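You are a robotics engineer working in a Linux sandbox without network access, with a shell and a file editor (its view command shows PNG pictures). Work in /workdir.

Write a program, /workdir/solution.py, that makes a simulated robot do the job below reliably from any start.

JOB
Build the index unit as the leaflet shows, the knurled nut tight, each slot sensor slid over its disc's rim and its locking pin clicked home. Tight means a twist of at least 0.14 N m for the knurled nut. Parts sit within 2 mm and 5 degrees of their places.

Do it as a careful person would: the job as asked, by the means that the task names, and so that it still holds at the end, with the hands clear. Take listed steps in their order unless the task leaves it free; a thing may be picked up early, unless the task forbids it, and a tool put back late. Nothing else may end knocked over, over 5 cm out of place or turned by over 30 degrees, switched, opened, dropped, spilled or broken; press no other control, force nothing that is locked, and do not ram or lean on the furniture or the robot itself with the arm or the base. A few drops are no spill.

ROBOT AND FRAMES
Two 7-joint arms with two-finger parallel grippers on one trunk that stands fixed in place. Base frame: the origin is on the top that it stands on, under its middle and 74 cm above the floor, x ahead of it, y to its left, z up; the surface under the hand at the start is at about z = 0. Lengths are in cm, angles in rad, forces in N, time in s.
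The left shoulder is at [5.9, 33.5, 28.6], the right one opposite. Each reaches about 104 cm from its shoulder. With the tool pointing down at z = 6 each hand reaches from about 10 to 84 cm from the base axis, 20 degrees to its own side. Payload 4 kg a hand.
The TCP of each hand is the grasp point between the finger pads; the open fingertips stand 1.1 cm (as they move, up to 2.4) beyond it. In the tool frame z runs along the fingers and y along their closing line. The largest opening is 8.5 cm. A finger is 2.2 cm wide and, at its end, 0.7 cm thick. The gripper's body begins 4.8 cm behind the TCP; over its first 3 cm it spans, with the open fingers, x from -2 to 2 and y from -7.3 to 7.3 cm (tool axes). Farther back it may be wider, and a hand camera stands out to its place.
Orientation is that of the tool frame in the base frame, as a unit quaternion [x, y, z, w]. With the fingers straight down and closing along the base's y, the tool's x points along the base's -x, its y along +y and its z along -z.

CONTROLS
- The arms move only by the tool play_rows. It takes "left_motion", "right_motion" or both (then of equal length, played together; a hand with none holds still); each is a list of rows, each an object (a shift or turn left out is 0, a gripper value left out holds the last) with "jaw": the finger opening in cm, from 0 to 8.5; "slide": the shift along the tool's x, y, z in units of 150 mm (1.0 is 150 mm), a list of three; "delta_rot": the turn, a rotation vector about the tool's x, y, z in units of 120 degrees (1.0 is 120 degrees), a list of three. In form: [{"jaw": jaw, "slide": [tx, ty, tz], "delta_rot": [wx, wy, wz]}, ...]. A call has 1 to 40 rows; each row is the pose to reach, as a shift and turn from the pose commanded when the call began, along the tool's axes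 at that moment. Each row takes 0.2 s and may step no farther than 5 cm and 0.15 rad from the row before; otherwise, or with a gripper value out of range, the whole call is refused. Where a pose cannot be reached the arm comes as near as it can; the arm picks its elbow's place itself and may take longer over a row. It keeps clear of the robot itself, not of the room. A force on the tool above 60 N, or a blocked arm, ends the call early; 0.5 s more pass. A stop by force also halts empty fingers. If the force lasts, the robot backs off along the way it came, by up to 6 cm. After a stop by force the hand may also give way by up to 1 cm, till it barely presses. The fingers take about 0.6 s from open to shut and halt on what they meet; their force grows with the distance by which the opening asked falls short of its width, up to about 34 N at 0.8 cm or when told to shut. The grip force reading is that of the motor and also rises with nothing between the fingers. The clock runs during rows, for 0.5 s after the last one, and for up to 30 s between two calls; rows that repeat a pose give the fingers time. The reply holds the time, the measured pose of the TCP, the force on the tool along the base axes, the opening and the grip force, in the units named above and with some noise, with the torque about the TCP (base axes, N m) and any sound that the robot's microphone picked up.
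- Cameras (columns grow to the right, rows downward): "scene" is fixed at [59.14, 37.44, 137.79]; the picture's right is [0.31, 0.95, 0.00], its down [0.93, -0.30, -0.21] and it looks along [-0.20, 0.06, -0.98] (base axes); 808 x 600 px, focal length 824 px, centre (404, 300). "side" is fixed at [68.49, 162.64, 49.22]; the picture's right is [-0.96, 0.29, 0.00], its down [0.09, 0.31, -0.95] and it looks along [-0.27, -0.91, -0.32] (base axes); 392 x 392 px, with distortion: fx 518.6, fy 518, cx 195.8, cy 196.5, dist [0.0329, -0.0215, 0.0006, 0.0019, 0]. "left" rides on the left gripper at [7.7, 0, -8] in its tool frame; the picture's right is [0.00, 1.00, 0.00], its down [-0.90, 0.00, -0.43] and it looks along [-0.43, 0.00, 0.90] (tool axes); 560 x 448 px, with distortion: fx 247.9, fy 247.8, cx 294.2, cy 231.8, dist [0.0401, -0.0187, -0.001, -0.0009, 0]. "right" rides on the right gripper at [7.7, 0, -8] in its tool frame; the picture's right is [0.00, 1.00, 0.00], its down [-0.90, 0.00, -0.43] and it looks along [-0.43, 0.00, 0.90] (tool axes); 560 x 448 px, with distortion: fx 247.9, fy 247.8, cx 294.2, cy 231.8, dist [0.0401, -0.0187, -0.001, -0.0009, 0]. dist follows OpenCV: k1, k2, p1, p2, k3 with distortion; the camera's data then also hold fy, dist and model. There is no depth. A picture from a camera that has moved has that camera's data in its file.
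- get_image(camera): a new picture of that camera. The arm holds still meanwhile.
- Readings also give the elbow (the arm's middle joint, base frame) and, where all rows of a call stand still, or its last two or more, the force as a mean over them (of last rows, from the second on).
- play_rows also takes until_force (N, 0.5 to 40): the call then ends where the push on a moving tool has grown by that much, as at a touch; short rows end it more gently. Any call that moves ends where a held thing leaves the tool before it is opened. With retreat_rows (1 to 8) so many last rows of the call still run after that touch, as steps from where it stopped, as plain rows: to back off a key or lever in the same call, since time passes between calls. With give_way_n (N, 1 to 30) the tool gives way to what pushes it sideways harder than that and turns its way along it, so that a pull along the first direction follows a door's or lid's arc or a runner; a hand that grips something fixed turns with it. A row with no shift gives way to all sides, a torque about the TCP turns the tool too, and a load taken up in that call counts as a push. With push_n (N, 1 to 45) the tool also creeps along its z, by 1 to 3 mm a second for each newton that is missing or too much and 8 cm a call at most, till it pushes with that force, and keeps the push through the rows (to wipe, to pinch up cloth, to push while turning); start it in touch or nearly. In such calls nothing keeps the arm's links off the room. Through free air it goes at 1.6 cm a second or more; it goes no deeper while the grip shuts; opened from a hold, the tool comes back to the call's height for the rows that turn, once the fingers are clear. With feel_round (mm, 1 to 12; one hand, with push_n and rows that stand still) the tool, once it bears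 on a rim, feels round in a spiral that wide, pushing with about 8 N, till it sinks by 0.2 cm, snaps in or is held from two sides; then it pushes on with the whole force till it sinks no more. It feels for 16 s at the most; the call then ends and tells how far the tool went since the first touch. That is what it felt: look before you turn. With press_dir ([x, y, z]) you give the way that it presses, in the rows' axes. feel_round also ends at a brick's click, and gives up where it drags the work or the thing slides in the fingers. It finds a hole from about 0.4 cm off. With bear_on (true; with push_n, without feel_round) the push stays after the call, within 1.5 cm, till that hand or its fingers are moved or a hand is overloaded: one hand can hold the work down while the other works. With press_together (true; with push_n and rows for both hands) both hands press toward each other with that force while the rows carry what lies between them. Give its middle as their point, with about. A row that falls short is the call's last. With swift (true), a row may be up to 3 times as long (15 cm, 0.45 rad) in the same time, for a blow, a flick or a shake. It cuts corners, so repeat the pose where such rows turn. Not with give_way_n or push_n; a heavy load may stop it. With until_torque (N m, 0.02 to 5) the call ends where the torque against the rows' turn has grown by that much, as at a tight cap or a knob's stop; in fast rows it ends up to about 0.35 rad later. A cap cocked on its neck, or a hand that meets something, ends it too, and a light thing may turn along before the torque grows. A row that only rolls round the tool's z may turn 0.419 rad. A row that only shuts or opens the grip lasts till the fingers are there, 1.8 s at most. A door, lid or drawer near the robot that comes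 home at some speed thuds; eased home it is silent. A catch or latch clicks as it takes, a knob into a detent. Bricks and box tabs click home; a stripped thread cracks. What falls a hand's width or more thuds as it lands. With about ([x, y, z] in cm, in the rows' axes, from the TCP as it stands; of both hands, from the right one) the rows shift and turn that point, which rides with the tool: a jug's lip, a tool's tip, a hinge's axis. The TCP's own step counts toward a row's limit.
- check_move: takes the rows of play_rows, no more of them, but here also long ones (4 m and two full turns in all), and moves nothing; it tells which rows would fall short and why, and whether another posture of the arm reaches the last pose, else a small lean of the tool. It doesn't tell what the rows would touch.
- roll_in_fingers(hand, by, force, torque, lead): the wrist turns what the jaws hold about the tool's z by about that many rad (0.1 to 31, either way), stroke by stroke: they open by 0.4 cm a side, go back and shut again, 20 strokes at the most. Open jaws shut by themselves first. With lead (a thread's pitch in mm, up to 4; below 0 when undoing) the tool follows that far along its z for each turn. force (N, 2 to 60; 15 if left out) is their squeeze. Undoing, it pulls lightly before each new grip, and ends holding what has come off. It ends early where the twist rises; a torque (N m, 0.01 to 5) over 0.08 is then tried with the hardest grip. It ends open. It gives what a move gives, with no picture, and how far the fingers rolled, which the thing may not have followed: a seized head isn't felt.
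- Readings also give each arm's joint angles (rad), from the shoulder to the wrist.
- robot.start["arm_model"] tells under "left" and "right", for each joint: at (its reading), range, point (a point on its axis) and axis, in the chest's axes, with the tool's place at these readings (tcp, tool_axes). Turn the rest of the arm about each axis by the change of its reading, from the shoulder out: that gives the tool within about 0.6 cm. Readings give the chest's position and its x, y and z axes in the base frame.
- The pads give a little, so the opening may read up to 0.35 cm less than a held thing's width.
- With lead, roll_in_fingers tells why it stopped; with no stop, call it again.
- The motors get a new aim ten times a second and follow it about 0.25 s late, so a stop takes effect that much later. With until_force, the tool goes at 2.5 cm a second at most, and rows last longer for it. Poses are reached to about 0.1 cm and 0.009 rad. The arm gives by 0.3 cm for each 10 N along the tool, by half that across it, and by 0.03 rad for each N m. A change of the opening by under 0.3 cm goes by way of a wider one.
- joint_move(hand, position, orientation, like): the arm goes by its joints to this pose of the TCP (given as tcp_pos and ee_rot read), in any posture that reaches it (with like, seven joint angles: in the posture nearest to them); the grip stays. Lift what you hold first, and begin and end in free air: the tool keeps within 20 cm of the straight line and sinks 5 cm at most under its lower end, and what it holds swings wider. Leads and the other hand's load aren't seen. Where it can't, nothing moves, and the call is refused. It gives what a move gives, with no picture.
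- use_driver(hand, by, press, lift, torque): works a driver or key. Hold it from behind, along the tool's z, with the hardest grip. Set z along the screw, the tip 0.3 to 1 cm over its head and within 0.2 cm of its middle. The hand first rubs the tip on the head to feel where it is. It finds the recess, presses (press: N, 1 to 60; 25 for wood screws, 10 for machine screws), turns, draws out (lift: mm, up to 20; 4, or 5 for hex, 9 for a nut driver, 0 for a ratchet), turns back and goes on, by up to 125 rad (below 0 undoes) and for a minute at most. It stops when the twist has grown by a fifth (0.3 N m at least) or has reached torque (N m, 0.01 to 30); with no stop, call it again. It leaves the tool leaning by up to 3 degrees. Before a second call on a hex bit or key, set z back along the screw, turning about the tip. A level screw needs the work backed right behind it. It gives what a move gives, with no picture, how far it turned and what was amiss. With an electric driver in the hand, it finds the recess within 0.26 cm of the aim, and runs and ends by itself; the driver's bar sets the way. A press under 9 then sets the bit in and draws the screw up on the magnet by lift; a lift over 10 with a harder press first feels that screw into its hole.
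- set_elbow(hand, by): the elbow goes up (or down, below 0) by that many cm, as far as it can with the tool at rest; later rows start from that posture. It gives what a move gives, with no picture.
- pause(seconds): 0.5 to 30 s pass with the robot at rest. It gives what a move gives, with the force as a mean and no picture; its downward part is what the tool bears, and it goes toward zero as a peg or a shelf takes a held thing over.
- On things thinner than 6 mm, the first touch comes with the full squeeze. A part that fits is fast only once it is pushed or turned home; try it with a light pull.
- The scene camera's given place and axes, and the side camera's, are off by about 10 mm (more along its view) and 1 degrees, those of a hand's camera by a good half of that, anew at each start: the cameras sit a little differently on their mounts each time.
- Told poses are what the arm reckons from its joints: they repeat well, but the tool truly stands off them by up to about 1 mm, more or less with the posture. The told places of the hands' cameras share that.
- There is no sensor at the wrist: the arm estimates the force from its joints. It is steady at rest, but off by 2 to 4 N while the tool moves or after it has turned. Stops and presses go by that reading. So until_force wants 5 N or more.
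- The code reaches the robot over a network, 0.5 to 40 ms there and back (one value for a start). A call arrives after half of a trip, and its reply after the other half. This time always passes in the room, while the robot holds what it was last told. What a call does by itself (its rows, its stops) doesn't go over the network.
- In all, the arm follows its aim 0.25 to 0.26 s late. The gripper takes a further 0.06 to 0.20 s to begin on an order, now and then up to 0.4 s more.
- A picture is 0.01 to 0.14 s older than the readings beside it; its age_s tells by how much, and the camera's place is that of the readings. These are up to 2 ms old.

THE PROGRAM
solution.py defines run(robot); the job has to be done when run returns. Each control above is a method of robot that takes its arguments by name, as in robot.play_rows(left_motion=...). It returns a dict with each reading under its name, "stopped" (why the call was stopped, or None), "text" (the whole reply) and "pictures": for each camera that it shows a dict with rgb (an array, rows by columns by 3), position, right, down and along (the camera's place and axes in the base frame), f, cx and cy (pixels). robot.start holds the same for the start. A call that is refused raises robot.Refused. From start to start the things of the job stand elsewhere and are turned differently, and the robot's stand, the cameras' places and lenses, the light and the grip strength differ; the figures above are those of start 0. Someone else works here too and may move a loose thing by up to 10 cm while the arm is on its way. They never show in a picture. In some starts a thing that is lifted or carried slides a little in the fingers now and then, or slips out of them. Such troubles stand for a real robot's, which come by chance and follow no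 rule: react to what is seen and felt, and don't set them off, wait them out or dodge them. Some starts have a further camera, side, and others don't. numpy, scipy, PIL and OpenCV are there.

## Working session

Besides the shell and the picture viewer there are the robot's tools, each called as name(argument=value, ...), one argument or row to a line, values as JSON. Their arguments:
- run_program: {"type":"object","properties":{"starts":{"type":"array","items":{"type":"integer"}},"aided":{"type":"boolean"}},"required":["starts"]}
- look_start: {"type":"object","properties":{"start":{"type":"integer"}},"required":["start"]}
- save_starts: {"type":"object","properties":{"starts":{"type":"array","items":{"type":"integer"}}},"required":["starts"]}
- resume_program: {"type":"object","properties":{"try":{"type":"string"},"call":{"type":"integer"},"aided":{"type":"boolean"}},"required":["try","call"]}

Start 0 reads:
time_s: 0.0
left_tcp_pos: [46.98, 57.06, 26.55]
left_ee_rot: [0.001, 1.0, 0.0, 0.0]
left_contact_force: [0.0, 0.0, 0.0]
left_torque: [0.0, 0.0, 0.0]
left_gripper_width: 8.52
left_gripper_force: 0.1
left_joint angles: [-0.204, 0.45, 0.508, 1.457, -0.222, 1.292, -2.409]
left_elbow: [24.1, 37.41, 66.29]
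right_tcp_pos: [37.16, 5.75, 25.54]
right_ee_rot: [0.0, 1.0, 0.0, 0.0]
right_contact_force: [0.0, 0.0, 0.0]
right_torque: [0.0, 0.0, 0.0]
right_gripper_width: 8.52
right_gripper_force: 0.0
right_joint angles: [0.915, 0.485, 0.038, 1.384, -0.019, 1.272, 2.267]
right_elbow: [18.4, -17.7, 65.8]
chest position: [0.01, 0.02, 28.57]
chest axes: [[1.0, 0.0, 0.0], [0.0, 1.0, 0.0], [0.0, 0.0, 1.0]]
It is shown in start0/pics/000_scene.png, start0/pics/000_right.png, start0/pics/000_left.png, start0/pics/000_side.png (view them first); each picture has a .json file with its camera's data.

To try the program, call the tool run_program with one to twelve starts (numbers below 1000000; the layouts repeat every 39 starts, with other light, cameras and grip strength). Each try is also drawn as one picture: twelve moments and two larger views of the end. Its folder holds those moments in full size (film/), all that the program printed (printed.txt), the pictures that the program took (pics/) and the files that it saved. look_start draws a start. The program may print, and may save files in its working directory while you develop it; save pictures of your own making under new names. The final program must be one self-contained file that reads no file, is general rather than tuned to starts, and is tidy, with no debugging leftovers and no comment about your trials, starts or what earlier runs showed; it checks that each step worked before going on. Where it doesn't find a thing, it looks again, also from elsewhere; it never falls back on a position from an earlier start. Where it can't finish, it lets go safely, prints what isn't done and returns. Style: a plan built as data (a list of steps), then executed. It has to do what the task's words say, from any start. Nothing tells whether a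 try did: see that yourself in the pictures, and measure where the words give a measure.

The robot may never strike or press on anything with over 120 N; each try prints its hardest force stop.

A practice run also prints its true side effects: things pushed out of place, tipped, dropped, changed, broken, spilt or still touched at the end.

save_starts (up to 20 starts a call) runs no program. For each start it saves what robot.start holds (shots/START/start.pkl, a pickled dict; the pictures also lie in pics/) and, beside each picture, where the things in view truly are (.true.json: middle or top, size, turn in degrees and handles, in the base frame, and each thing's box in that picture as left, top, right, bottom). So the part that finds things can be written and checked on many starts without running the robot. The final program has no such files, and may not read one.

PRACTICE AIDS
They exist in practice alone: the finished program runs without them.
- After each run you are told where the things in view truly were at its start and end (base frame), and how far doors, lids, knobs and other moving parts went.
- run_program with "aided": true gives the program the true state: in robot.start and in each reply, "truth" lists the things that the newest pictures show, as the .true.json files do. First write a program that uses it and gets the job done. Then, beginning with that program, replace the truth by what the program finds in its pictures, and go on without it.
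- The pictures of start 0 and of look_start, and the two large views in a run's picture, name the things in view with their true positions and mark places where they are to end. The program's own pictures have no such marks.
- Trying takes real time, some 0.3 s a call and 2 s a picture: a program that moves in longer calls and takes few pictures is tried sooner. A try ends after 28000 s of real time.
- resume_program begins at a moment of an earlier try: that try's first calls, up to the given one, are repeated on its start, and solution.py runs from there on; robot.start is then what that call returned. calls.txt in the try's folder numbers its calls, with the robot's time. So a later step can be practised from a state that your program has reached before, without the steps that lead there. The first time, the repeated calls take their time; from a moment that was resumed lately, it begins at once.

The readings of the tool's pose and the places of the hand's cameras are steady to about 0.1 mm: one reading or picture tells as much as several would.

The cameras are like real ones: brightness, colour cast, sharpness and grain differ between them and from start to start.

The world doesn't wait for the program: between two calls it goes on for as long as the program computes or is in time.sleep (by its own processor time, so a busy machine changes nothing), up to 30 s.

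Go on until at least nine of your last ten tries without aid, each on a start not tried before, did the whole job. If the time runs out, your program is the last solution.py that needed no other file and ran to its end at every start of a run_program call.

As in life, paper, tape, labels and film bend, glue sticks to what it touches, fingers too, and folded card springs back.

```bash
cd /workdir; ls -laR . | head -60; cat start0/pics/*.json; nproc; free -g
```

```text
.:
total 16
drwxr-xr-x  4 agent agent 4096 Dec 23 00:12 .
drwxr-xr-x 22 root  root  4096 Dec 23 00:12 ..
drwxr-xr-x  2 agent agent 4096 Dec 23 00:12 pics
drwxr-xr-x  3 agent agent 4096 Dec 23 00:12 start0

./pics:
total 8
drwxr-xr-x 2 agent agent 4096 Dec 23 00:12 .
drwxr-xr-x 4 agent agent 4096 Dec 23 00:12 ..

./start0:
total 12
drwxr-xr-x 3 agent agent 4096 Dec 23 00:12 .
drwxr-xr-x 4 agent agent 4096 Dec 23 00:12 ..
drwxr-xr-x 2 agent agent 4096 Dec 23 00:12 pics

./start0/pics:
total 1676
drwxr-xr-x 2 agent agent   4096 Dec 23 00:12 .
drwxr-xr-x 3 agent agent   4096 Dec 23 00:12 ..
-rw-r--r-- 1 agent agent    270 Jan  1  1970 000_left.json
-rw-r--r-- 1 agent agent 365809 Jan  1  1970 000_left.png
-rw-r--r-- 1 agent agent    263 Jan  1  1970 000_right.json
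-rw-r--r-- 1 agent agent 349951 Jan  1  1970 000_right.png
-rw-r--r-- 1 agent agent    193 Jan  1  1970 000_scene.json
-rw-r--r-- 1 agent agent 764504 Jan  1  1970 000_scene.png
-rw-r--r-- 1 agent agent    273 Jan  1  1970 000_side.json
-rw-r--r-- 1 agent agent 203961 Jan  1  1970 000_side.png
{"position": [39.34, 57.1, 34.55], "right": [0.0008, 1.0, 0.0008], "down": [0.9032, -0.0011, 0.4291], "along": [0.4291, 0.0003, -0.9032], "f": 247.9, "cx": 294.2, "cy": 231.8, "fy": 247.8, "dist": [0.0401, -0.0187, -0.001, -0.0009, 0], "model": "radial", "age_s": 0.029}{"position": [29.49, 5.74, 33.55], "right": [0.0, 1.0, 0.0003], "down": [0.9028, -0.0001, 0.43], "along": [0.43, 0.0002, -0.9028], "f": 247.9, "cx": 294.2, "cy": 231.8, "fy": 247.8, "dist": [0.0401, -0.0187, -0.001, -0.0009, 0], "model": "radial", "age_s": 0.047}{"position": [59.14, 37.44, 137.79], "right": [0.3102, 0.9507, 0.0], "down": [0.9301, -0.3034, -0.207], "along": [-0.1968, 0.0642, -0.9783], "f": 824.2, "cx": 404.0, "cy": 300.0, "age_s": 0.04}{"position": [68.49, 162.64, 49.22], "right": [-0.9583, 0.2856, 0.0], "down": [0.0921, 0.309, -0.9466], "along": [-0.2703, -0.9072, -0.3224], "f": 518.6, "cx": 195.8, "cy": 196.5, "fy": 518.0, "dist": [0.0329, -0.0215, 0.0006, 0.0019, 0], "model": "radial", "age_s": 0.061}2
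               total        used        free      shared  buff/cache   available
Mem:               3           0           3           0           0           3
Swap:              0           0           0
```

View /workdir/start0/pics/000_scene.png

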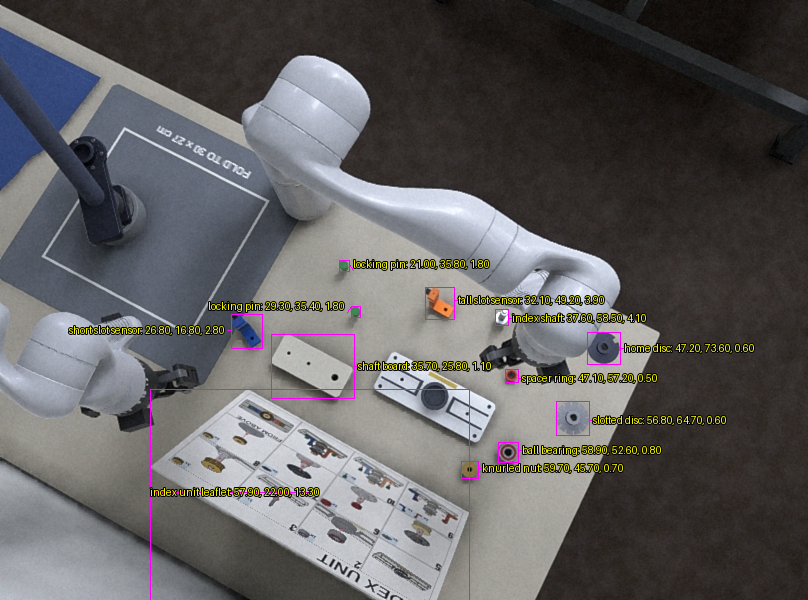

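View /workdir/start0/pics/000_right.png

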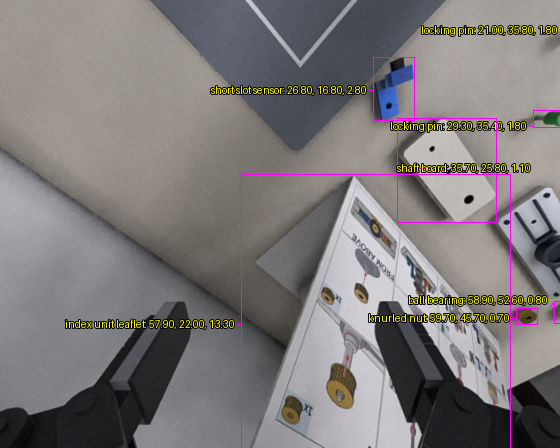

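View /workdir/start0/pics/000_left.png

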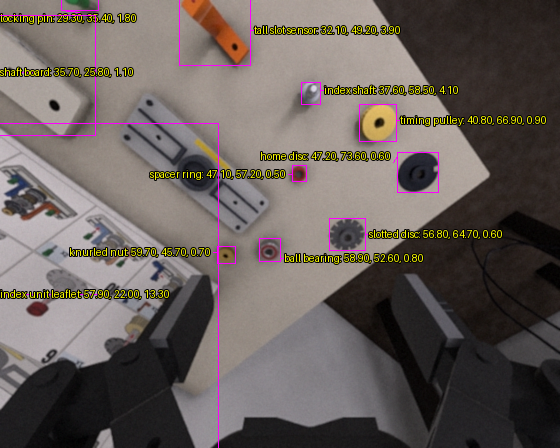

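View /workdir/start0/pics/000_side.png

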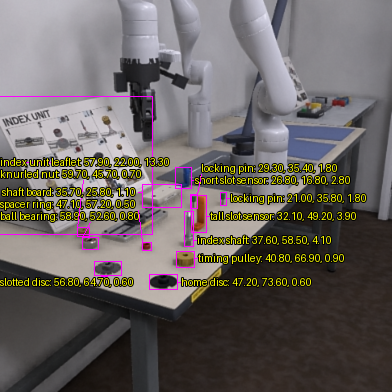

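save_starts(
  starts=[0,1,2,3,4,5,6,7,8,9,10,11,12,13,14,15,16,17,18,19],
)

```text
shots/0: start.pkl, pics/000_scene.true.json, pics/000_right.true.json, pics/000_left.true.json, pics/000_side.true.json
shots/1: start.pkl, pics/000_scene.true.json, pics/000_right.true.json, pics/000_left.true.json, pics/000_side.true.json
shots/2: start.pkl, pics/000_scene.true.json, pics/000_right.true.json, pics/000_left.true.json, pics/000_side.true.json
shots/3: start.pkl, pics/000_scene.true.json, pics/000_right.true.json, pics/000_left.true.json, pics/000_side.true.json
shots/4: start.pkl, pics/000_scene.true.json, pics/000_right.true.json, pics/000_left.true.json, pics/000_side.true.json
shots/5: start.pkl, pics/000_scene.true.json, pics/000_right.true.json, pics/000_left.true.json, pics/000_side.true.json
shots/6: start.pkl, pics/000_scene.true.json, pics/000_right.true.json, pics/000_left.true.json, pics/000_side.true.json
shots/7: start.pkl, pics/000_scene.true.json, pics/000_right.true.json, pics/000_left.true.json, pics/000_side.true.json
shots/8: start.pkl, pics/000_scene.true.json, pics/000_right.true.json, pics/000_left.true.json, pics/000_side.true.json
shots/9: start.pkl, pics/000_scene.true.json, pics/000_right.true.json, pics/000_left.true.json, pics/000_side.true.json
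shots/10: start.pkl, pics/000_scene.true.json, pics/000_right.true.json, pics/000_left.true.json, pics/000_side.true.json
shots/11: start.pkl, pics/000_scene.true.json, pics/000_right.true.json, pics/000_left.true.json, pics/000_side.true.json
shots/12: start.pkl, pics/000_scene.true.json, pics/000_right.true.json, pics/000_left.true.json, pics/000_side.true.json
shots/13: start.pkl, pics/000_scene.true.json, pics/000_right.true.json, pics/000_left.true.json, pics/000_side.true.json
shots/14: start.pkl, pics/000_scene.true.json, pics/000_right.true.json, pics/000_left.true.json, pics/000_side.true.json
shots/15: start.pkl, pics/000_scene.true.json, pics/000_right.true.json, pics/000_left.true.json, pics/000_side.true.json
shots/16: start.pkl, pics/000_scene.true.json, pics/000_right.true.json, pics/000_left.true.json, pics/000_side.true.json
shots/17: start.pkl, pics/000_scene.true.json, pics/000_right.true.json, pics/000_left.true.json, pics/000_side.true.json
shots/18: start.pkl, pics/000_scene.true.json, pics/000_right.true.json, pics/000_left.true.json, pics/000_side.true.json
shots/19: start.pkl, pics/000_scene.true.json, pics/000_right.true.json, pics/000_left.true.json, pics/000_side.true.json
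```

save_starts(
  starts=[20,21,22,23,24,25,26,27,28,29,30,31,32,33,34,35,36,37,38],
)

```text
shots/20: start.pkl, pics/000_scene.true.json, pics/000_right.true.json, pics/000_left.true.json, pics/000_side.true.json
shots/21: start.pkl, pics/000_scene.true.json, pics/000_right.true.json, pics/000_left.true.json, pics/000_side.true.json
shots/22: start.pkl, pics/000_scene.true.json, pics/000_right.true.json, pics/000_left.true.json, pics/000_side.true.json
shots/23: start.pkl, pics/000_scene.true.json, pics/000_right.true.json, pics/000_left.true.json, pics/000_side.true.json
shots/24: start.pkl, pics/000_scene.true.json, pics/000_right.true.json, pics/000_left.true.json, pics/000_side.true.json
shots/25: start.pkl, pics/000_scene.true.json, pics/000_right.true.json, pics/000_left.true.json, pics/000_side.true.json
shots/26: start.pkl, pics/000_scene.true.json, pics/000_right.true.json, pics/000_left.true.json, pics/000_side.true.json
shots/27: start.pkl, pics/000_scene.true.json, pics/000_right.true.json, pics/000_left.true.json, pics/000_side.true.json
shots/28: start.pkl, pics/000_scene.true.json, pics/000_right.true.json, pics/000_left.true.json, pics/000_side.true.json
shots/29: start.pkl, pics/000_scene.true.json, pics/000_right.true.json, pics/000_left.true.json, pics/000_side.true.json
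shots/30: start.pkl, pics/000_scene.true.json, pics/000_right.true.json, pics/000_left.true.json, pics/000_side.true.json
shots/31: start.pkl, pics/000_scene.true.json, pics/000_right.true.json, pics/000_left.true.json, pics/000_side.true.json
shots/32: start.pkl, pics/000_scene.true.json, pics/000_right.true.json, pics/000_left.true.json, pics/000_side.true.json
shots/33: start.pkl, pics/000_scene.true.json, pics/000_right.true.json, pics/000_left.true.json, pics/000_side.true.json
shots/34: start.pkl, pics/000_scene.true.json, pics/000_right.true.json, pics/000_left.true.json, pics/000_side.true.json
shots/35: start.pkl, pics/000_scene.true.json, pics/000_right.true.json, pics/000_left.true.json, pics/000_side.true.json
shots/36: start.pkl, pics/000_scene.true.json, pics/000_right.true.json, pics/000_left.true.json, pics/000_side.true.json
shots/37: start.pkl, pics/000_scene.true.json, pics/000_right.true.json, pics/000_left.true.json, pics/000_side.true.json
shots/38: start.pkl, pics/000_scene.true.json, pics/000_right.true.json, pics/000_left.true.json, pics/000_side.true.json
```

```bash
cd /workdir; ls shots/0 shots/0/pics; cat shots/0/pics/000_scene.true.json; echo; cat shots/0/pics/000_left.true.json; python -c "
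import pickle
d=pickle.load(open('shots/0/start.pkl','rb'))
for k,v in d.items():
    if k=='pictures':
        for c,p in v.items(): print(c,{a:(b if a!='rgb' else b.shape) for a,b in p.items()})
    else: print(k,':',v)
"; python --version; pip list 2>/dev/null
```

```text
shots/0:
pics
start.pkl

shots/0/pics:
000_left.json
000_left.png
000_left.true.json
000_right.json
000_right.png
000_right.true.json
000_scene.json
000_scene.png
000_scene.true.json
000_side.json
000_side.png
000_side.true.json
{"time_s": 0.0, "things": [{"name": "ball bearing", "centre": [58.9, 52.6, 0.8], "size": [3.2, 3.2, 1.6], "yaw": 120.0, "tilt": 0, "foot_top_z": [0.0, 1.6], "box": [498, 442, 518, 462]}, {"name": "index shaft", "centre": [37.6, 58.5, 4.1], "size": [2.2, 2.2, 8.2], "yaw": -75.0, "tilt": 0, "foot_top_z": [0.0, 8.2], "box": [495, 309, 508, 325]}, {"name": "timing pulley", "centre": [40.8, 66.9, 0.9], "size": [4.0, 4.0, 1.8], "yaw": 108.0, "tilt": 0, "foot_top_z": [0.0, 1.8]}, {"name": "slotted disc", "centre": [56.8, 64.7, 0.6], "size": [5.5, 5.5, 1.1], "yaw": 15.0, "tilt": 0, "foot_top_z": [0.0, 1.1], "box": [556, 401, 589, 435]}, {"name": "spacer ring", "centre": [47.1, 57.2, 0.5], "size": [2.0, 2.0, 1.0], "yaw": 105.0, "tilt": 0, "foot_top_z": [0.0, 1.0], "box": [505, 369, 518, 382]}, {"name": "home disc", "centre": [47.2, 73.6, 0.6], "size": [5.5, 5.5, 1.1], "yaw": -168.0, "tilt": 0, "foot_top_z": [0.0, 1.1], "box": [587, 332, 620, 364]}, {"name": "short slot sensor", "centre": [26.8, 16.8, 2.8], "size": [5.2, 2.0, 5.7], "yaw": 19.0, "tilt": 0, "foot_top_z": [0.0, 5.7], "box": [231, 314, 262, 348]}, {"name": "tall slot sensor", "centre": [32.1, 49.2, 3.9], "size": [5.2, 2.0, 7.8], "yaw": 43.0, "tilt": 0, "foot_top_z": [0.0, 7.8], "box": [425, 287, 454, 319]}, {"name": "knurled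 nut", "centre": [59.7, 45.7, 0.7], "size": [2.6, 2.6, 1.4], "yaw": 0.0, "tilt": 0, "foot_top_z": [0.0, 1.4], "box": [461, 461, 478, 478]}, {"name": "locking pin", "centre": [29.3, 35.4, 1.8], "size": [1.5, 1.5, 3.6], "yaw": -120.0, "tilt": 0, "foot_top_z": [0.0, 3.6], "box": [351, 306, 360, 317]}, {"name": "locking pin", "centre": [21.0, 35.8, 1.8], "size": [1.5, 1.5, 3.6], "yaw": -61.0, "tilt": 0, "foot_top_z": [0.0, 3.6], "box": [339, 260, 349, 271]}, {"name": "index unit leaflet", "centre": [57.9, 22.0, 13.3], "size": [42.0, 19.3, 26.5], "yaw": -136.0, "tilt": 0, "foot_top_z": [0.0, 26.5], "box": [150, 389, 469, 600]}, {"name": "shaft board", "centre": [35.7, 25.8, 1.1], "size": [13.0, 5.6, 2.2], "yaw": -135.0, "tilt": 0, "foot_top_z": [0.0, 2.2], "box": [271, 334, 354, 398]}]}
{"time_s": 0.0, "things": [{"name": "ball bearing", "centre": [58.9, 52.6, 0.8], "size": [3.2, 3.2, 1.6], "yaw": 120.0, "tilt": 0, "foot_top_z": [0.0, 1.6], "box": [259, 238, 280, 261]}, {"name": "index shaft", "centre": [37.6, 58.5, 4.1], "size": [2.2, 2.2, 8.2], "yaw": -75.0, "tilt": 0, "foot_top_z": [0.0, 8.2], "box": [301, 82, 320, 104]}, {"name": "timing pulley", "centre": [40.8, 66.9, 0.9], "size": [4.0, 4.0, 1.8], "yaw": 108.0, "tilt": 0, "foot_top_z": [0.0, 1.8], "box": [359, 104, 396, 141]}, {"name": "slotted disc", "centre": [56.8, 64.7, 0.6], "size": [5.5, 5.5, 1.1], "yaw": 15.0, "tilt": 0, "foot_top_z": [0.0, 1.1], "box": [329, 218, 365, 250]}, {"name": "spacer ring", "centre": [47.1, 57.2, 0.5], "size": [2.0, 2.0, 1.0], "yaw": 105.0, "tilt": 0, "foot_top_z": [0.0, 1.0], "box": [292, 165, 306, 181]}, {"name": "home disc", "centre": [47.2, 73.6, 0.6], "size": [5.5, 5.5, 1.1], "yaw": -168.0, "tilt": 0, "foot_top_z": [0.0, 1.1], "box": [397, 152, 438, 192]}, {"name": "short slot sensor",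 "centre": [26.8, 16.8, 2.8], "size": [5.2, 2.0, 5.7], "yaw": 19.0, "tilt": 0, "foot_top_z": [0.0, 5.7]}, {"name": "tall slot sensor", "centre": [32.1, 49.2, 3.9], "size": [5.2, 2.0, 7.8], "yaw": 43.0, "tilt": 0, "foot_top_z": [0.0, 7.8], "box": [179, -8, 250, 65]}, {"name": "knurled nut", "centre": [59.7, 45.7, 0.7], "size": [2.6, 2.6, 1.4], "yaw": 0.0, "tilt": 0, "foot_top_z": [0.0, 1.4], "box": [217, 246, 235, 263]}, {"name": "locking pin", "centre": [29.3, 35.4, 1.8], "size": [1.5, 1.5, 3.6], "yaw": -120.0, "tilt": 0, "foot_top_z": [0.0, 3.6], "box": [61, -8, 98, 10]}, {"name": "locking pin", "centre": [21.0, 35.8, 1.8], "size": [1.5, 1.5, 3.6], "yaw": -61.0, "tilt": 0, "foot_top_z": [0.0, 3.6]}, {"name": "index unit leaflet", "centre": [57.9, 22.0, 13.3], "size": [42.0, 19.3, 26.5], "yaw": -136.0, "tilt": 0, "foot_top_z": [0.0, 26.5], "box": [-7, 123, 218, 471]}, {"name": "shaft board", "centre": [35.7, 25.8, 1.1], "size": [13.0, 5.6, 2.2], "yaw": -135.0, "tilt": 0, "foot_top_z": [0.0, 2.2], "box": [-7, 15, 95, 135]}]}stopped : None
text : time_s: 0.0
left_tcp_pos: [46.98, 57.06, 26.55]
left_ee_rot: [0.001, 1.0, 0.0, 0.0]
left_contact_force: [0.0, 0.0, 0.0]
left_torque: [0.0, 0.0, 0.0]
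left_gripper_width: 8.52
left_gripper_force: 0.1
left_joint angles: [-0.204, 0.45, 0.508, 1.457, -0.222, 1.292, -2.409]
left_elbow: [24.1, 37.41, 66.29]
right_tcp_pos: [37.16, 5.75, 25.54]
right_ee_rot: [0.0, 1.0, 0.0, 0.0]
right_contact_force: [0.0, 0.0, 0.0]
right_torque: [0.0, 0.0, 0.0]
right_gripper_width: 8.52
right_gripper_force: 0.0
right_joint angles: [0.915, 0.485, 0.038, 1.384, -0.019, 1.272, 2.267]
right_elbow: [18.4, -17.7, 65.8]
chest position: [0.01, 0.02, 28.57]
chest axes: [[1.0, 0.0, 0.0], [0.0, 1.0, 0.0], [0.0, 0.0, 1.0]]
time_s : 0.0
left_tcp_pos : [46.98, 57.06, 26.55]
left_ee_rot : [0.001, 1.0, 0.0, 0.0]
left_contact_force : [0.0, 0.0, 0.0]
left_torque : [0.0, 0.0, 0.0]
left_gripper_width : 8.52
left_gripper_force : 0.1
left_joint angles : [-0.204, 0.45, 0.508, 1.457, -0.222, 1.292, -2.409]
left_elbow : [24.1, 37.41, 66.29]
right_tcp_pos : [37.16, 5.75, 25.54]
right_ee_rot : [0.0, 1.0, 0.0, 0.0]
right_contact_force : [0.0, 0.0, 0.0]
right_torque : [0.0, 0.0, 0.0]
right_gripper_width : 8.52
right_gripper_force : 0.0
right_joint angles : [0.915, 0.485, 0.038, 1.384, -0.019, 1.272, 2.267]
right_elbow : [18.4, -17.7, 65.8]
chest position : [0.01, 0.02, 28.57]
chest axes : [[1.0, 0.0, 0.0], [0.0, 1.0, 0.0], [0.0, 0.0, 1.0]]
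scene {'position': array([ 59.14,  37.44, 137.79]), 'right': array([0.3102, 0.9507, 0.    ]), 'down': array([ 0.9301, -0.3034, -0.207 ]), 'along': array([-0.1968,  0.0642, -0.9783]), 'f': 824.2, 'cx': 404.0, 'cy': 300.0, 'age_s': 0.04, 'rgb': (600, 808, 3)}
right {'position': array([29.49,  5.74, 33.55]), 'right': array([0.e+00, 1.e+00, 3.e-04]), 'down': array([ 9.028e-01, -1.000e-04,  4.300e-01]), 'along': array([ 4.300e-01,  2.000e-04, -9.028e-01]), 'f': 247.9, 'cx': 294.2, 'cy': 231.8, 'fy': 247.8, 'dist': array([ 0.0401, -0.0187, -0.001 , -0.0009,  0.    ]), 'model': 'radial', 'age_s': 0.047, 'rgb': (448, 560, 3)}
left {'position': array([39.34, 57.1 , 34.55]), 'right': array([8.e-04, 1.e+00, 8.e-04]), 'down': array([ 0.9032, -0.0011,  0.4291]), 'along': array([ 4.291e-01,  3.000e-04, -9.032e-01]), 'f': 247.9, 'cx': 294.2, 'cy': 231.8, 'fy': 247.8, 'dist': array([ 0.0401, -0.0187, -0.001 , -0.0009,  0.    ]), 'model': 'radial', 'age_s': 0.029, 'rgb': (448, 560, 3)}
side {'position': array([ 68.49, 162.64,  49.22]), 'right': array([-0.9583,  0.2856,  0.    ]), 'down': array([ 0.0921,  0.309 , -0.9466]), 'along': array([-0.2703, -0.9072, -0.3224]), 'f': 518.6, 'cx': 195.8, 'cy': 196.5, 'fy': 518.0, 'dist': array([ 0.0329, -0.0215,  0.0006,  0.0019,  0.    ]), 'model': 'radial', 'age_s': 0.061, 'rgb': (392, 392, 3)}
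arm_model : {'left': {'at': [-0.20473, 0.45099, 0.50789, 1.45752, -0.22148, 1.29067, -2.40943], 'range': [[-3.05433, 3.05433], [-2.19911, 2.19911], [-3.05433, 3.05433], [0.03491, 2.53073], [-3.05433, 3.05433], [-2.04204, 2.04204], [-3.05433, 3.05433]], 'point': [[6.0, 33.0, -12.83], [5.89, 33.53, 0.0], [14.74, 36.01, 18.94], [24.11, 37.39, 37.74], [39.4, 50.28, 31.83], [46.98, 57.07, 28.9], [46.98, 57.06, 12.16]], 'axis': [[0.0, 0.0, -1.0], [-0.2032, 0.9791, 0.0], [0.4268, 0.0886, 0.9], [-0.6061, 0.7666, 0.212], [0.7151, 0.6419, -0.2767], [-0.6678, 0.7443, 0.0008], [-0.0008, 0.0004, -1.0]], 'slides': [False, False, False, False, False, False, False], 'tcp': [46.97, 57.07, -2.05], 'tool_axes': [[-1.0, 0.0009, 0.0008], [0.0009, 1.0, 0.0004], [-0.0008, 0.0004, -1.0]]}, 'right': {'at': [0.91525, 0.4859, 0.03927, 1.38457, -0.01902, 1.27165, 2.26666], 'range': [[-3.05433, 3.05433], [-2.19911, 2.19911], [-3.05433, 3.05433], [0.03491, 2.53073], [-3.05433, 3.05433], [-2.04204, 2.04204], [-3.05433, 3.05433]], 'point': [[6.0, -33.0, -12.83], [6.43, -33.33, 0.0], [12.92, -25.93, 18.61], [18.42, -17.73, 37.2], [30.7, -2.04, 31.04], [37.17, 5.74, 27.91], [37.16, 5.74, 11.17]], 'axis': [[0.0, 0.0, 1.0], [-0.7927, 0.6096, 0.0], [-0.2847, -0.3702, -0.8842], [-0.7709, 0.6367, -0.0183], [-0.6126, -0.7333, 0.2949], [-0.7675, 0.6411, -0.0001], [0.0, 0.0002, 1.0]], 'slides': [False, False, False, False, False, False, False], 'tcp': [37.16, 5.74, -3.04], 'tool_axes': [[-1.0, 0.0001, 0.0], [0.0001, 1.0, -0.0002], [0.0, -0.0002, -1.0]]}}
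Python 3.13.15
```

```bash
cd /workdir; python -c "
import cv2,scipy,numpy,PIL; print(cv2.__version__,scipy.__version__,numpy.__version__,PIL.__version__)
from PIL import Image
for grp in range(4):
    W=Image.new('RGB',(808*3,600*3))
    for i in range(9):
        s=grp*9+i
        W.paste(Image.open(f'shots/{s}/pics/000_scene.png'),((i%3)*808,(i//3)*600))
    W.resize((1818,1350),Image.LANCZOS).save(f'pics/scenes{grp}.png')
"; python -c "import torch"; python -c "import sklearn"; python -c "import matplotlib"; which gcc g++ cc; python -c "import numba"
```

```text
4.12.0 1.16.1 2.3.5 12.3.0Traceback (most recent call last):
  File "<string>", line 1, in <module>
    import torch
ModuleNotFoundError: No module named 'torch'
Traceback (most recent call last):
  File "<string>", line 1, in <module>
    import sklearn
ModuleNotFoundError: No module named 'sklearn'
Traceback (most recent call last):
  File "<string>", line 1, in <module>
    import matplotlib
ModuleNotFoundError: No module named 'matplotlib'
which: no gcc in (/usr/local/sbin:/usr/local/bin:/usr/sbin:/usr/bin:/sbin:/bin)
which: no g++ in (/usr/local/sbin:/usr/local/bin:/usr/sbin:/usr/bin:/sbin:/bin)
which: no cc in (/usr/local/sbin:/usr/local/bin:/usr/sbin:/usr/bin:/sbin:/bin)
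Traceback (most recent call last):
  File "<string>", line 1, in <module>
    import numba
ModuleNotFoundError: No module named 'numba'
```

View /workdir/pics/scenes0.png

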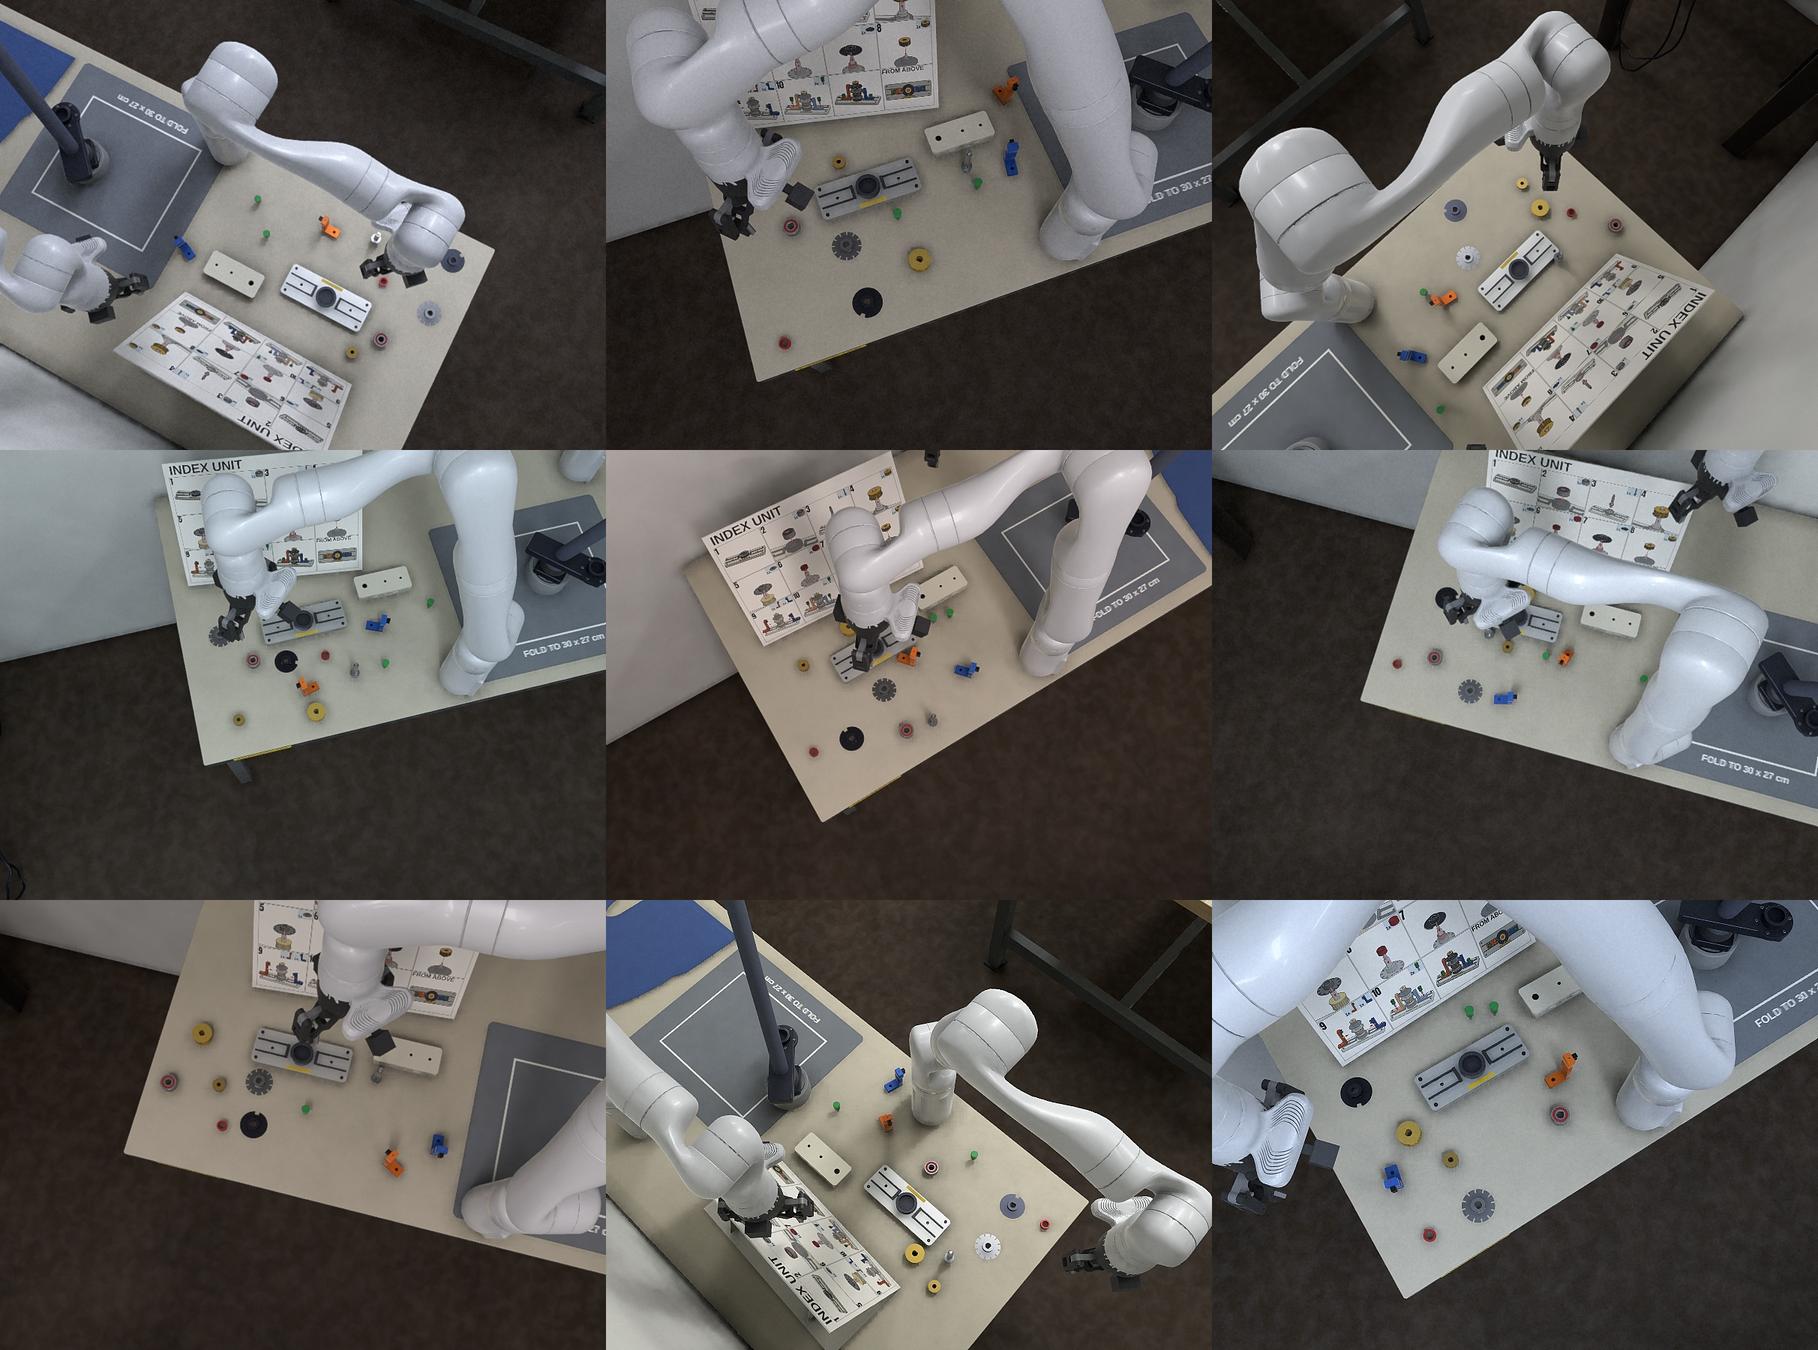

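```bash
cd /workdir; cat > tab.py <<'E'
import json,pickle,glob,numpy as np
from collections import defaultdict
R=defaultdict(list)
for s in range(39):
    d=pickle.load(open(f'shots/{s}/start.pkl','rb'))
    T=json.load(open(f'shots/{s}/pics/000_scene.true.json'))['things']
    o={t['name']:t for t in T}
    print(s,len(T),list(d['pictures']),d['left_tcp_pos'],d['left_ee_rot'],d['right_tcp_pos'],[ (o[n]['centre'][:2],o[n]['yaw']) for n in ['index unit leaflet','shaft board'] if n in o], d['pictures']['left']['f'],d['pictures']['left']['rgb'].shape)
    for t in T: R[t['name']].append(t['centre']+t['size']+[t['yaw'],t['tilt']]+t['foot_top_z'])
np.set_printoptions(suppress=True,linewidth=200)
for k,v in R.items():
    v=np.array(v); print(k,len(v)); print('  ',v.min(0)); print('  ',v.max(0))
E
python tab.py
```

```text
0 13 ['scene', 'right', 'left', 'side'] [46.98, 57.06, 26.55] [0.001, 1.0, 0.0, 0.0] [37.16, 5.75, 25.54] [([57.9, 22.0], -136.0), ([35.7, 25.8], -135.0)] 247.9 (448, 560, 3)
1 13 ['scene', 'right', 'left', 'side'] [49.23, 56.85, 25.06] [0.0, 1.0, 0.0, 0.0] [37.33, 4.68, 24.33] [([61.3, 21.4], -147.0), ([32.2, 22.3], -135.0)] 247.9 (448, 560, 3)
2 13 ['scene', 'right', 'left', 'side'] [48.24, 57.16, 25.99] [0.0, 1.0, 0.0, 0.0] [37.29, 4.59, 33.8] [([57.1, 22.7], -136.0), ([32.2, 22.3], -135.0)] 247.9 (448, 560, 3)
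3 13 ['scene', 'right', 'left', 'side'] [43.77, 55.62, 33.82] [0.0, 1.0, 0.0, 0.0] [37.34, 4.45, 27.78] [([60.8, 26.1], -143.0), ([32.2, 22.3], -135.0)] 247.9 (448, 560, 3)
4 13 ['scene', 'right', 'left', 'side'] [38.76, 49.18, 34.59] [0.0, 1.0, 0.0, -0.001] [37.25, 5.44, 31.16] [([58.9, 24.2], -138.0), ([32.2, 22.3], -135.0)] 247.9 (448, 560, 3)
5 13 ['scene', 'right', 'left', 'side'] [39.56, 48.62, 33.93] [-0.001, 1.0, 0.0, 0.0] [37.14, 5.93, 33.12] [([52.0, 19.4], -132.0), ([32.2, 22.3], -135.0)] 247.9 (448, 560, 3)
6 13 ['scene', 'right', 'left', 'side'] [43.27, 45.4, 30.78] [0.0, 1.0, 0.001, 0.001] [37.52, 2.81, 26.5] [([62.0, 26.3], -131.0), ([39.2, 29.4], -135.0)] 247.9 (448, 560, 3)
7 13 ['scene', 'right', 'left', 'side'] [47.82, 58.1, 27.13] [0.0, 1.0, 0.0, 0.0] [37.4, 3.59, 28.93] [([37.0, 3.1], -139.0), ([18.0, 8.1], -135.0)] 247.9 (448, 560, 3)
8 13 ['scene', 'right', 'left', 'side'] [51.29, 58.08, 25.14] [0.0, 1.0, 0.0, 0.0] [37.08, 6.45, 31.94] [([51.7, 16.0], -131.0), ([25.1, 15.2], -135.0)] 247.9 (448, 560, 3)
9 13 ['scene', 'right', 'left', 'side'] [40.91, 57.75, 28.99] [-0.001, 1.0, 0.001, 0.0] [37.48, 3.41, 32.83] [([64.3, 26.1], -138.0), ([39.2, 29.4], -135.0)] 247.9 (448, 560, 3)
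10 13 ['scene', 'right', 'left', 'side'] [50.83, 55.82, 24.88] [-0.001, 1.0, 0.0, 0.0] [37.49, 3.0, 25.04] [([50.4, 12.2], -131.0), ([25.1, 15.2], -135.0)] 247.9 (448, 560, 3)
11 13 ['scene', 'right', 'left', 'side'] [44.27, 55.52, 31.24] [-0.001, 1.0, 0.0, 0.0] [37.33, 4.47, 24.47] [([56.1, 17.6], -139.0), ([32.2, 22.3], -135.0)] 247.9 (448, 560, 3)
12 13 ['scene', 'right', 'left', 'side'] [41.85, 61.41, 25.95] [0.001, 1.0, 0.001, -0.001] [37.56, 1.45, 35.29] [([59.9, 24.1], -128.0), ([32.2, 22.3], -135.0)] 247.9 (448, 560, 3)
13 13 ['scene', 'right', 'left', 'side'] [42.29, 49.55, 30.74] [-0.001, 1.0, 0.0, 0.0] [37.63, 0.15, 31.1] [([52.6, 13.8], -137.0), ([25.1, 15.2], -135.0)] 247.9 (448, 560, 3)
14 13 ['scene', 'right', 'left', 'side'] [40.17, 56.61, 33.01] [-0.002, 1.0, -0.002, 0.0] [37.63, 0.12, 31.15] [([55.6, 22.3], -134.0), ([32.2, 22.3], -135.0)] 247.9 (448, 560, 3)
15 13 ['scene', 'right', 'left', 'side'] [46.45, 49.88, 31.64] [0.001, 1.0, 0.0, 0.001] [37.61, 1.47, 34.83] [([60.6, 22.2], -142.0), ([32.2, 22.3], -135.0)] 247.9 (448, 560, 3)
16 13 ['scene', 'right', 'left', 'side'] [45.23, 63.19, 27.39] [0.0, 1.0, 0.001, 0.001] [36.94, 7.26, 28.76] [([58.6, 26.3], -139.0), ([35.7, 25.8], -135.0)] 247.9 (448, 560, 3)
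17 13 ['scene', 'right', 'left', 'side'] [43.09, 46.59, 28.52] [0.0, 1.0, 0.0, 0.0] [36.89, 7.34, 29.95] [([43.3, 6.0], -141.0), ([18.0, 8.1], -135.0)] 247.9 (448, 560, 3)
18 13 ['scene', 'right', 'left', 'side'] [41.15, 50.97, 33.02] [-0.001, 1.0, 0.0, 0.0] [37.56, 2.33, 26.29] [([57.0, 23.6], -131.0), ([32.2, 22.3], -135.0)] 247.9 (448, 560, 3)
19 13 ['scene', 'right', 'left', 'side'] [40.96, 47.41, 33.1] [-0.003, 1.0, -0.001, 0.001] [37.54, 0.89, 29.36] [([55.1, 15.7], -131.0), ([25.1, 15.2], -135.0)] 247.9 (448, 560, 3)
20 12 ['scene', 'right', 'left', 'side'] [21.05, 78.12, 27.93] [0.0, 1.0, 0.0, 0.001] [37.58, 1.11, 29.11] [([39.2, 29.3], -135.0)] 247.9 (448, 560, 3)
21 13 ['scene', 'right', 'left', 'side'] [39.79, 61.0, 35.34] [0.0, 1.0, 0.0, 0.0] [37.12, 6.21, 30.24] [([58.6, 21.1], -123.0), ([32.2, 22.3], -135.0)] 247.9 (448, 560, 3)
22 13 ['scene', 'right', 'left', 'side'] [49.46, 56.7, 25.87] [0.0, 1.0, 0.0, 0.0] [37.54, 2.4, 27.12] [([56.7, 19.7], -140.0), ([32.2, 22.3], -135.0)] 247.9 (448, 560, 3)
23 13 ['scene', 'right', 'left', 'side'] [44.24, 60.91, 28.91] [-0.001, 1.0, 0.0, 0.0] [37.51, 2.54, 33.2] [([57.2, 19.9], -128.0), ([32.2, 22.3], -135.0)] 247.9 (448, 560, 3)
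24 13 ['scene', 'right', 'left', 'side'] [43.44, 53.02, 29.0] [0.0, 1.0, 0.001, 0.0] [37.48, 2.88, 33.72] [([58.3, 19.2], -148.0), ([32.2, 22.3], -135.0)] 247.9 (448, 560, 3)
25 13 ['scene', 'right', 'left', 'side'] [40.37, 62.43, 35.19] [0.0, 1.0, 0.001, 0.0] [37.15, 5.75, 30.67] [([57.1, 22.2], -130.0), ([32.2, 22.3], -135.0)] 247.9 (448, 560, 3)
26 13 ['scene', 'right', 'left', 'side'] [41.68, 44.75, 32.92] [0.0, 1.0, -0.001, 0.001] [37.59, 1.96, 29.34] [([45.6, 11.5], -134.0), ([18.7, 14.2], -149.0)] 247.9 (448, 560, 3)
27 13 ['scene', 'right', 'left', 'side'] [40.94, 57.31, 31.31] [0.0, 1.0, -0.001, -0.001] [37.62, 0.76, 33.63] [([59.1, 22.3], -143.0), ([32.2, 22.3], -135.0)] 247.9 (448, 560, 3)
28 13 ['scene', 'right', 'left', 'side'] [40.73, 57.24, 27.45] [0.0, 1.0, 0.0, 0.0] [37.29, 5.3, 27.86] [([61.5, 25.2], -130.0), ([39.2, 29.4], -135.0)] 247.9 (448, 560, 3)
29 13 ['scene', 'right', 'left', 'side'] [42.91, 53.13, 25.43] [0.0, 1.0, 0.0, 0.0] [37.31, 4.47, 32.86] [([56.6, 18.6], -136.0), ([25.1, 15.2], -135.0)] 247.9 (448, 560, 3)
30 13 ['scene', 'right', 'left', 'side'] [38.54, 45.19, 33.25] [0.001, 1.0, -0.001, 0.0] [37.32, 4.74, 31.82] [([55.0, 19.5], -135.0), ([32.2, 22.3], -135.0)] 247.9 (448, 560, 3)
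31 13 ['scene', 'right', 'left', 'side'] [51.36, 54.98, 25.64] [-0.001, 1.0, 0.0, 0.0] [37.53, 2.62, 33.59] [([61.2, 26.9], -136.0), ([39.2, 29.4], -135.0)] 247.9 (448, 560, 3)
32 13 ['scene', 'right', 'left', 'side'] [40.76, 63.31, 29.98] [-0.001, 1.0, 0.0, 0.0] [37.46, 3.93, 32.95] [([57.1, 20.4], -128.0), ([32.2, 22.3], -135.0)] 247.9 (448, 560, 3)
33 13 ['scene', 'right', 'left', 'side'] [45.31, 58.7, 29.74] [-0.001, 1.0, 0.0, 0.0] [37.49, 2.96, 28.75] [([53.5, 19.7], -137.0), ([25.1, 15.2], -135.0)] 247.9 (448, 560, 3)
34 13 ['scene', 'right', 'left', 'side'] [43.02, 45.55, 33.23] [0.001, 1.0, 0.0, 0.0] [37.24, 5.45, 27.81] [([67.8, 30.5], -139.0), ([39.2, 29.4], -135.0)] 247.9 (448, 560, 3)
35 13 ['scene', 'right', 'left', 'side'] [47.52, 50.24, 34.81] [-0.002, 1.0, 0.0, 0.001] [37.09, 6.3, 22.29] [([55.3, 15.4], -142.0), ([25.8, 12.7], -119.0)] 247.9 (448, 560, 3)
36 13 ['scene', 'right', 'left', 'side'] [47.72, 54.48, 29.61] [-0.001, 1.0, -0.001, 0.001] [37.58, 0.47, 24.7] [([59.6, 20.3], -128.0), ([32.2, 22.3], -135.0)] 247.9 (448, 560, 3)
37 13 ['scene', 'right', 'left', 'side'] [44.48, 47.17, 31.29] [0.002, 1.0, 0.0, 0.0] [37.13, 6.26, 26.03] [([54.3, 18.3], -142.0), ([25.1, 15.2], -135.0)] 247.9 (448, 560, 3)
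38 13 ['scene', 'right', 'left', 'side'] [39.66, 57.85, 29.66] [-0.001, 1.0, 0.0, 0.0] [37.53, 2.97, 34.03] [([57.9, 21.9], -135.0), ([32.2, 22.3], -135.0)] 247.9 (448, 560, 3)
ball bearing 39
   [  19.4   27.7    0.8    3.2    3.2    1.6 -178.     0.     0.     1.6]
   [ 65.7  73.5   0.8   3.2   3.2   1.6 150.    0.    0.    1.6]
index shaft 39
   [   2.7   10.6    4.1    2.2    2.2    8.2 -179.     0.     0.     8.2]
   [ 57.8  58.5   4.1   2.2   2.2   8.2 169.    0.    0.    8.2]
timing pulley 39
   [  15.6   25.1    0.9    4.     4.     1.8 -175.     0.     0.     1.8]
   [ 70.3  75.2   0.9   4.    4.    1.8 175.    0.    0.    1.8]
slotted disc 39
   [  22.5   21.8    0.6    5.5    5.5    1.1 -168.     0.     0.     1.1]
   [ 66.7  69.2   0.6   5.5   5.5   1.1 175.    0.    0.    1.1]
spacer ring 39
   [  19.1   27.9    0.5    2.     2.     1.  -180.     0.     0.     1. ]
   [ 71.5  72.9   0.5   2.    2.    1.  173.    0.    0.    1. ]
home disc 39
   [  28.1   33.     0.6    5.5    5.5    1.1 -173.     0.     0.     1.1]
   [ 67.4  73.6   0.6   5.5   5.5   1.1 168.    0.    0.    1.1]
short slot sensor 39
   [  -0.3    1.8    2.8    5.2    2.     5.7 -178.     0.     0.     5.7]
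   [ 47.3  56.9   3.    5.2   2.    5.7 167.    0.    0.2   5.9]
tall slot sensor 39
   [   7.1    2.3    3.9    5.2    2.     7.8 -166.     0.     0.     7.8]
   [ 46.9  63.1   3.9   5.2   2.    7.8 175.    0.    0.    7.8]
knurled nut 39
   [  22.3   31.1    0.7    2.6    2.6    1.4 -172.     0.     0.     1.4]
   [ 60.5  71.6   0.7   2.6   2.6   1.4 175.    0.    0.    1.4]
locking pin 78
   [   2.2    1.4    0.7    1.5    1.5    3.6 -180.     0.    -0.5    1.7]
   [ 60.9  55.    1.8   1.5   1.5   3.6 177.   88.    0.    3.6]
index unit leaflet 38
   [  37.     3.1   13.3   42.    19.3   26.5 -148.     0.     0.    26.5]
   [  67.8   30.5   13.3   42.    19.3   26.5 -123.     0.     0.    26.5]
shaft board 39
   [  18.     8.1    1.1   13.     5.6    2.2 -149.     0.     0.     2.2]
   [  39.2   29.4    1.1   13.     5.6    2.2 -119.     0.     0.     2.2]
```

look_start(
  start=4,
)

```text
time_s: 0.0
left_tcp_pos: [38.76, 49.18, 34.59]
left_ee_rot: [0.0, 1.0, 0.0, -0.001]
left_contact_force: [0.0, 0.0, 0.0]
left_torque: [0.0, 0.0, 0.0]
left_gripper_width: 8.52
left_gripper_force: 0.0
left_joint angles: [0.002, 0.134, 0.543, 1.604, -0.07, 1.424, -2.595]
left_elbow: [11.89, 33.59, 70.2]
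right_tcp_pos: [37.25, 5.44, 31.16]
right_ee_rot: [0.0, 1.0, 0.0, 0.0]
right_contact_force: [0.0, 0.0, 0.0]
right_torque: [0.0, 0.0, 0.0]
right_gripper_width: 8.52
right_gripper_force: 0.0
right_joint angles: [0.888, 0.452, 0.005, 1.258, -0.002, 1.431, 2.258]
right_elbow: [18.01, -19.1, 66.4]
chest position: [0.01, 0.0, 28.58]
chest axes: [[1.0, 0.0004, 0.0], [-0.0004, 1.0, 0.0], [0.0, 0.0, 1.0]]
pictures: runs/003_start4/pics/000_scene.png, runs/003_start4/pics/000_right.png, runs/003_start4/pics/000_left.png, runs/003_start4/pics/000_side.png
```

```bash
cd /workdir; cat > tab2.py <<'E'
import json,pickle,glob,numpy as np
for s in range(39):
    T=json.load(open(f'shots/{s}/pics/000_scene.true.json'))['things']
    for t in T:
        if t['tilt']>0 or abs(t['foot_top_z'][0])>0.01 or set(t)-{'name','centre','size','yaw','tilt','foot_top_z','box'}: print(s,t)
E
python tab2.py; python -c "
from PIL import Image
W=Image.new('RGB',(1800,1200))
im=Image.open('shots/4/pics/000_scene.png').crop((110,0,560,300)).resize((900,600),Image.LANCZOS); W.paste(im,(0,0))
im=Image.open('shots/2/pics/000_scene.png').crop((330,300,700,600)).rotate(225,Image.BICUBIC).resize((900,730),Image.LANCZOS); W.paste(im,(900,0))
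im=Image.open('shots/8/pics/000_scene.png').crop((60,0,510,300)).resize((900,600),Image.LANCZOS); W.paste(im,(0,600))
im=Image.open('shots/1/pics/000_scene.png').crop((150,0,600,300)).resize((900,600),Image.LANCZOS); W.paste(im,(900,600))
W.save('pics/a.png')"
```

```text
30 {'name': 'short slot sensor', 'centre': [19.9, 12.7, 3.0], 'size': [5.2, 2.0, 5.7], 'yaw': -173.0, 'tilt': 0, 'foot_top_z': [0.2, 5.9], 'box': [272, 157, 296, 182]}
31 {'name': 'locking pin', 'centre': [60.9, 46.6, 0.7], 'size': [1.5, 1.5, 3.6], 'yaw': 43.0, 'tilt': 88, 'foot_top_z': [-0.5, 1.8]}
35 {'name': 'locking pin', 'centre': [30.5, 4.6, 0.7], 'size': [1.5, 1.5, 3.6], 'yaw': -137.0, 'tilt': 88, 'foot_top_z': [-0.3, 1.7], 'box': [572, 105, 581, 127]}
```

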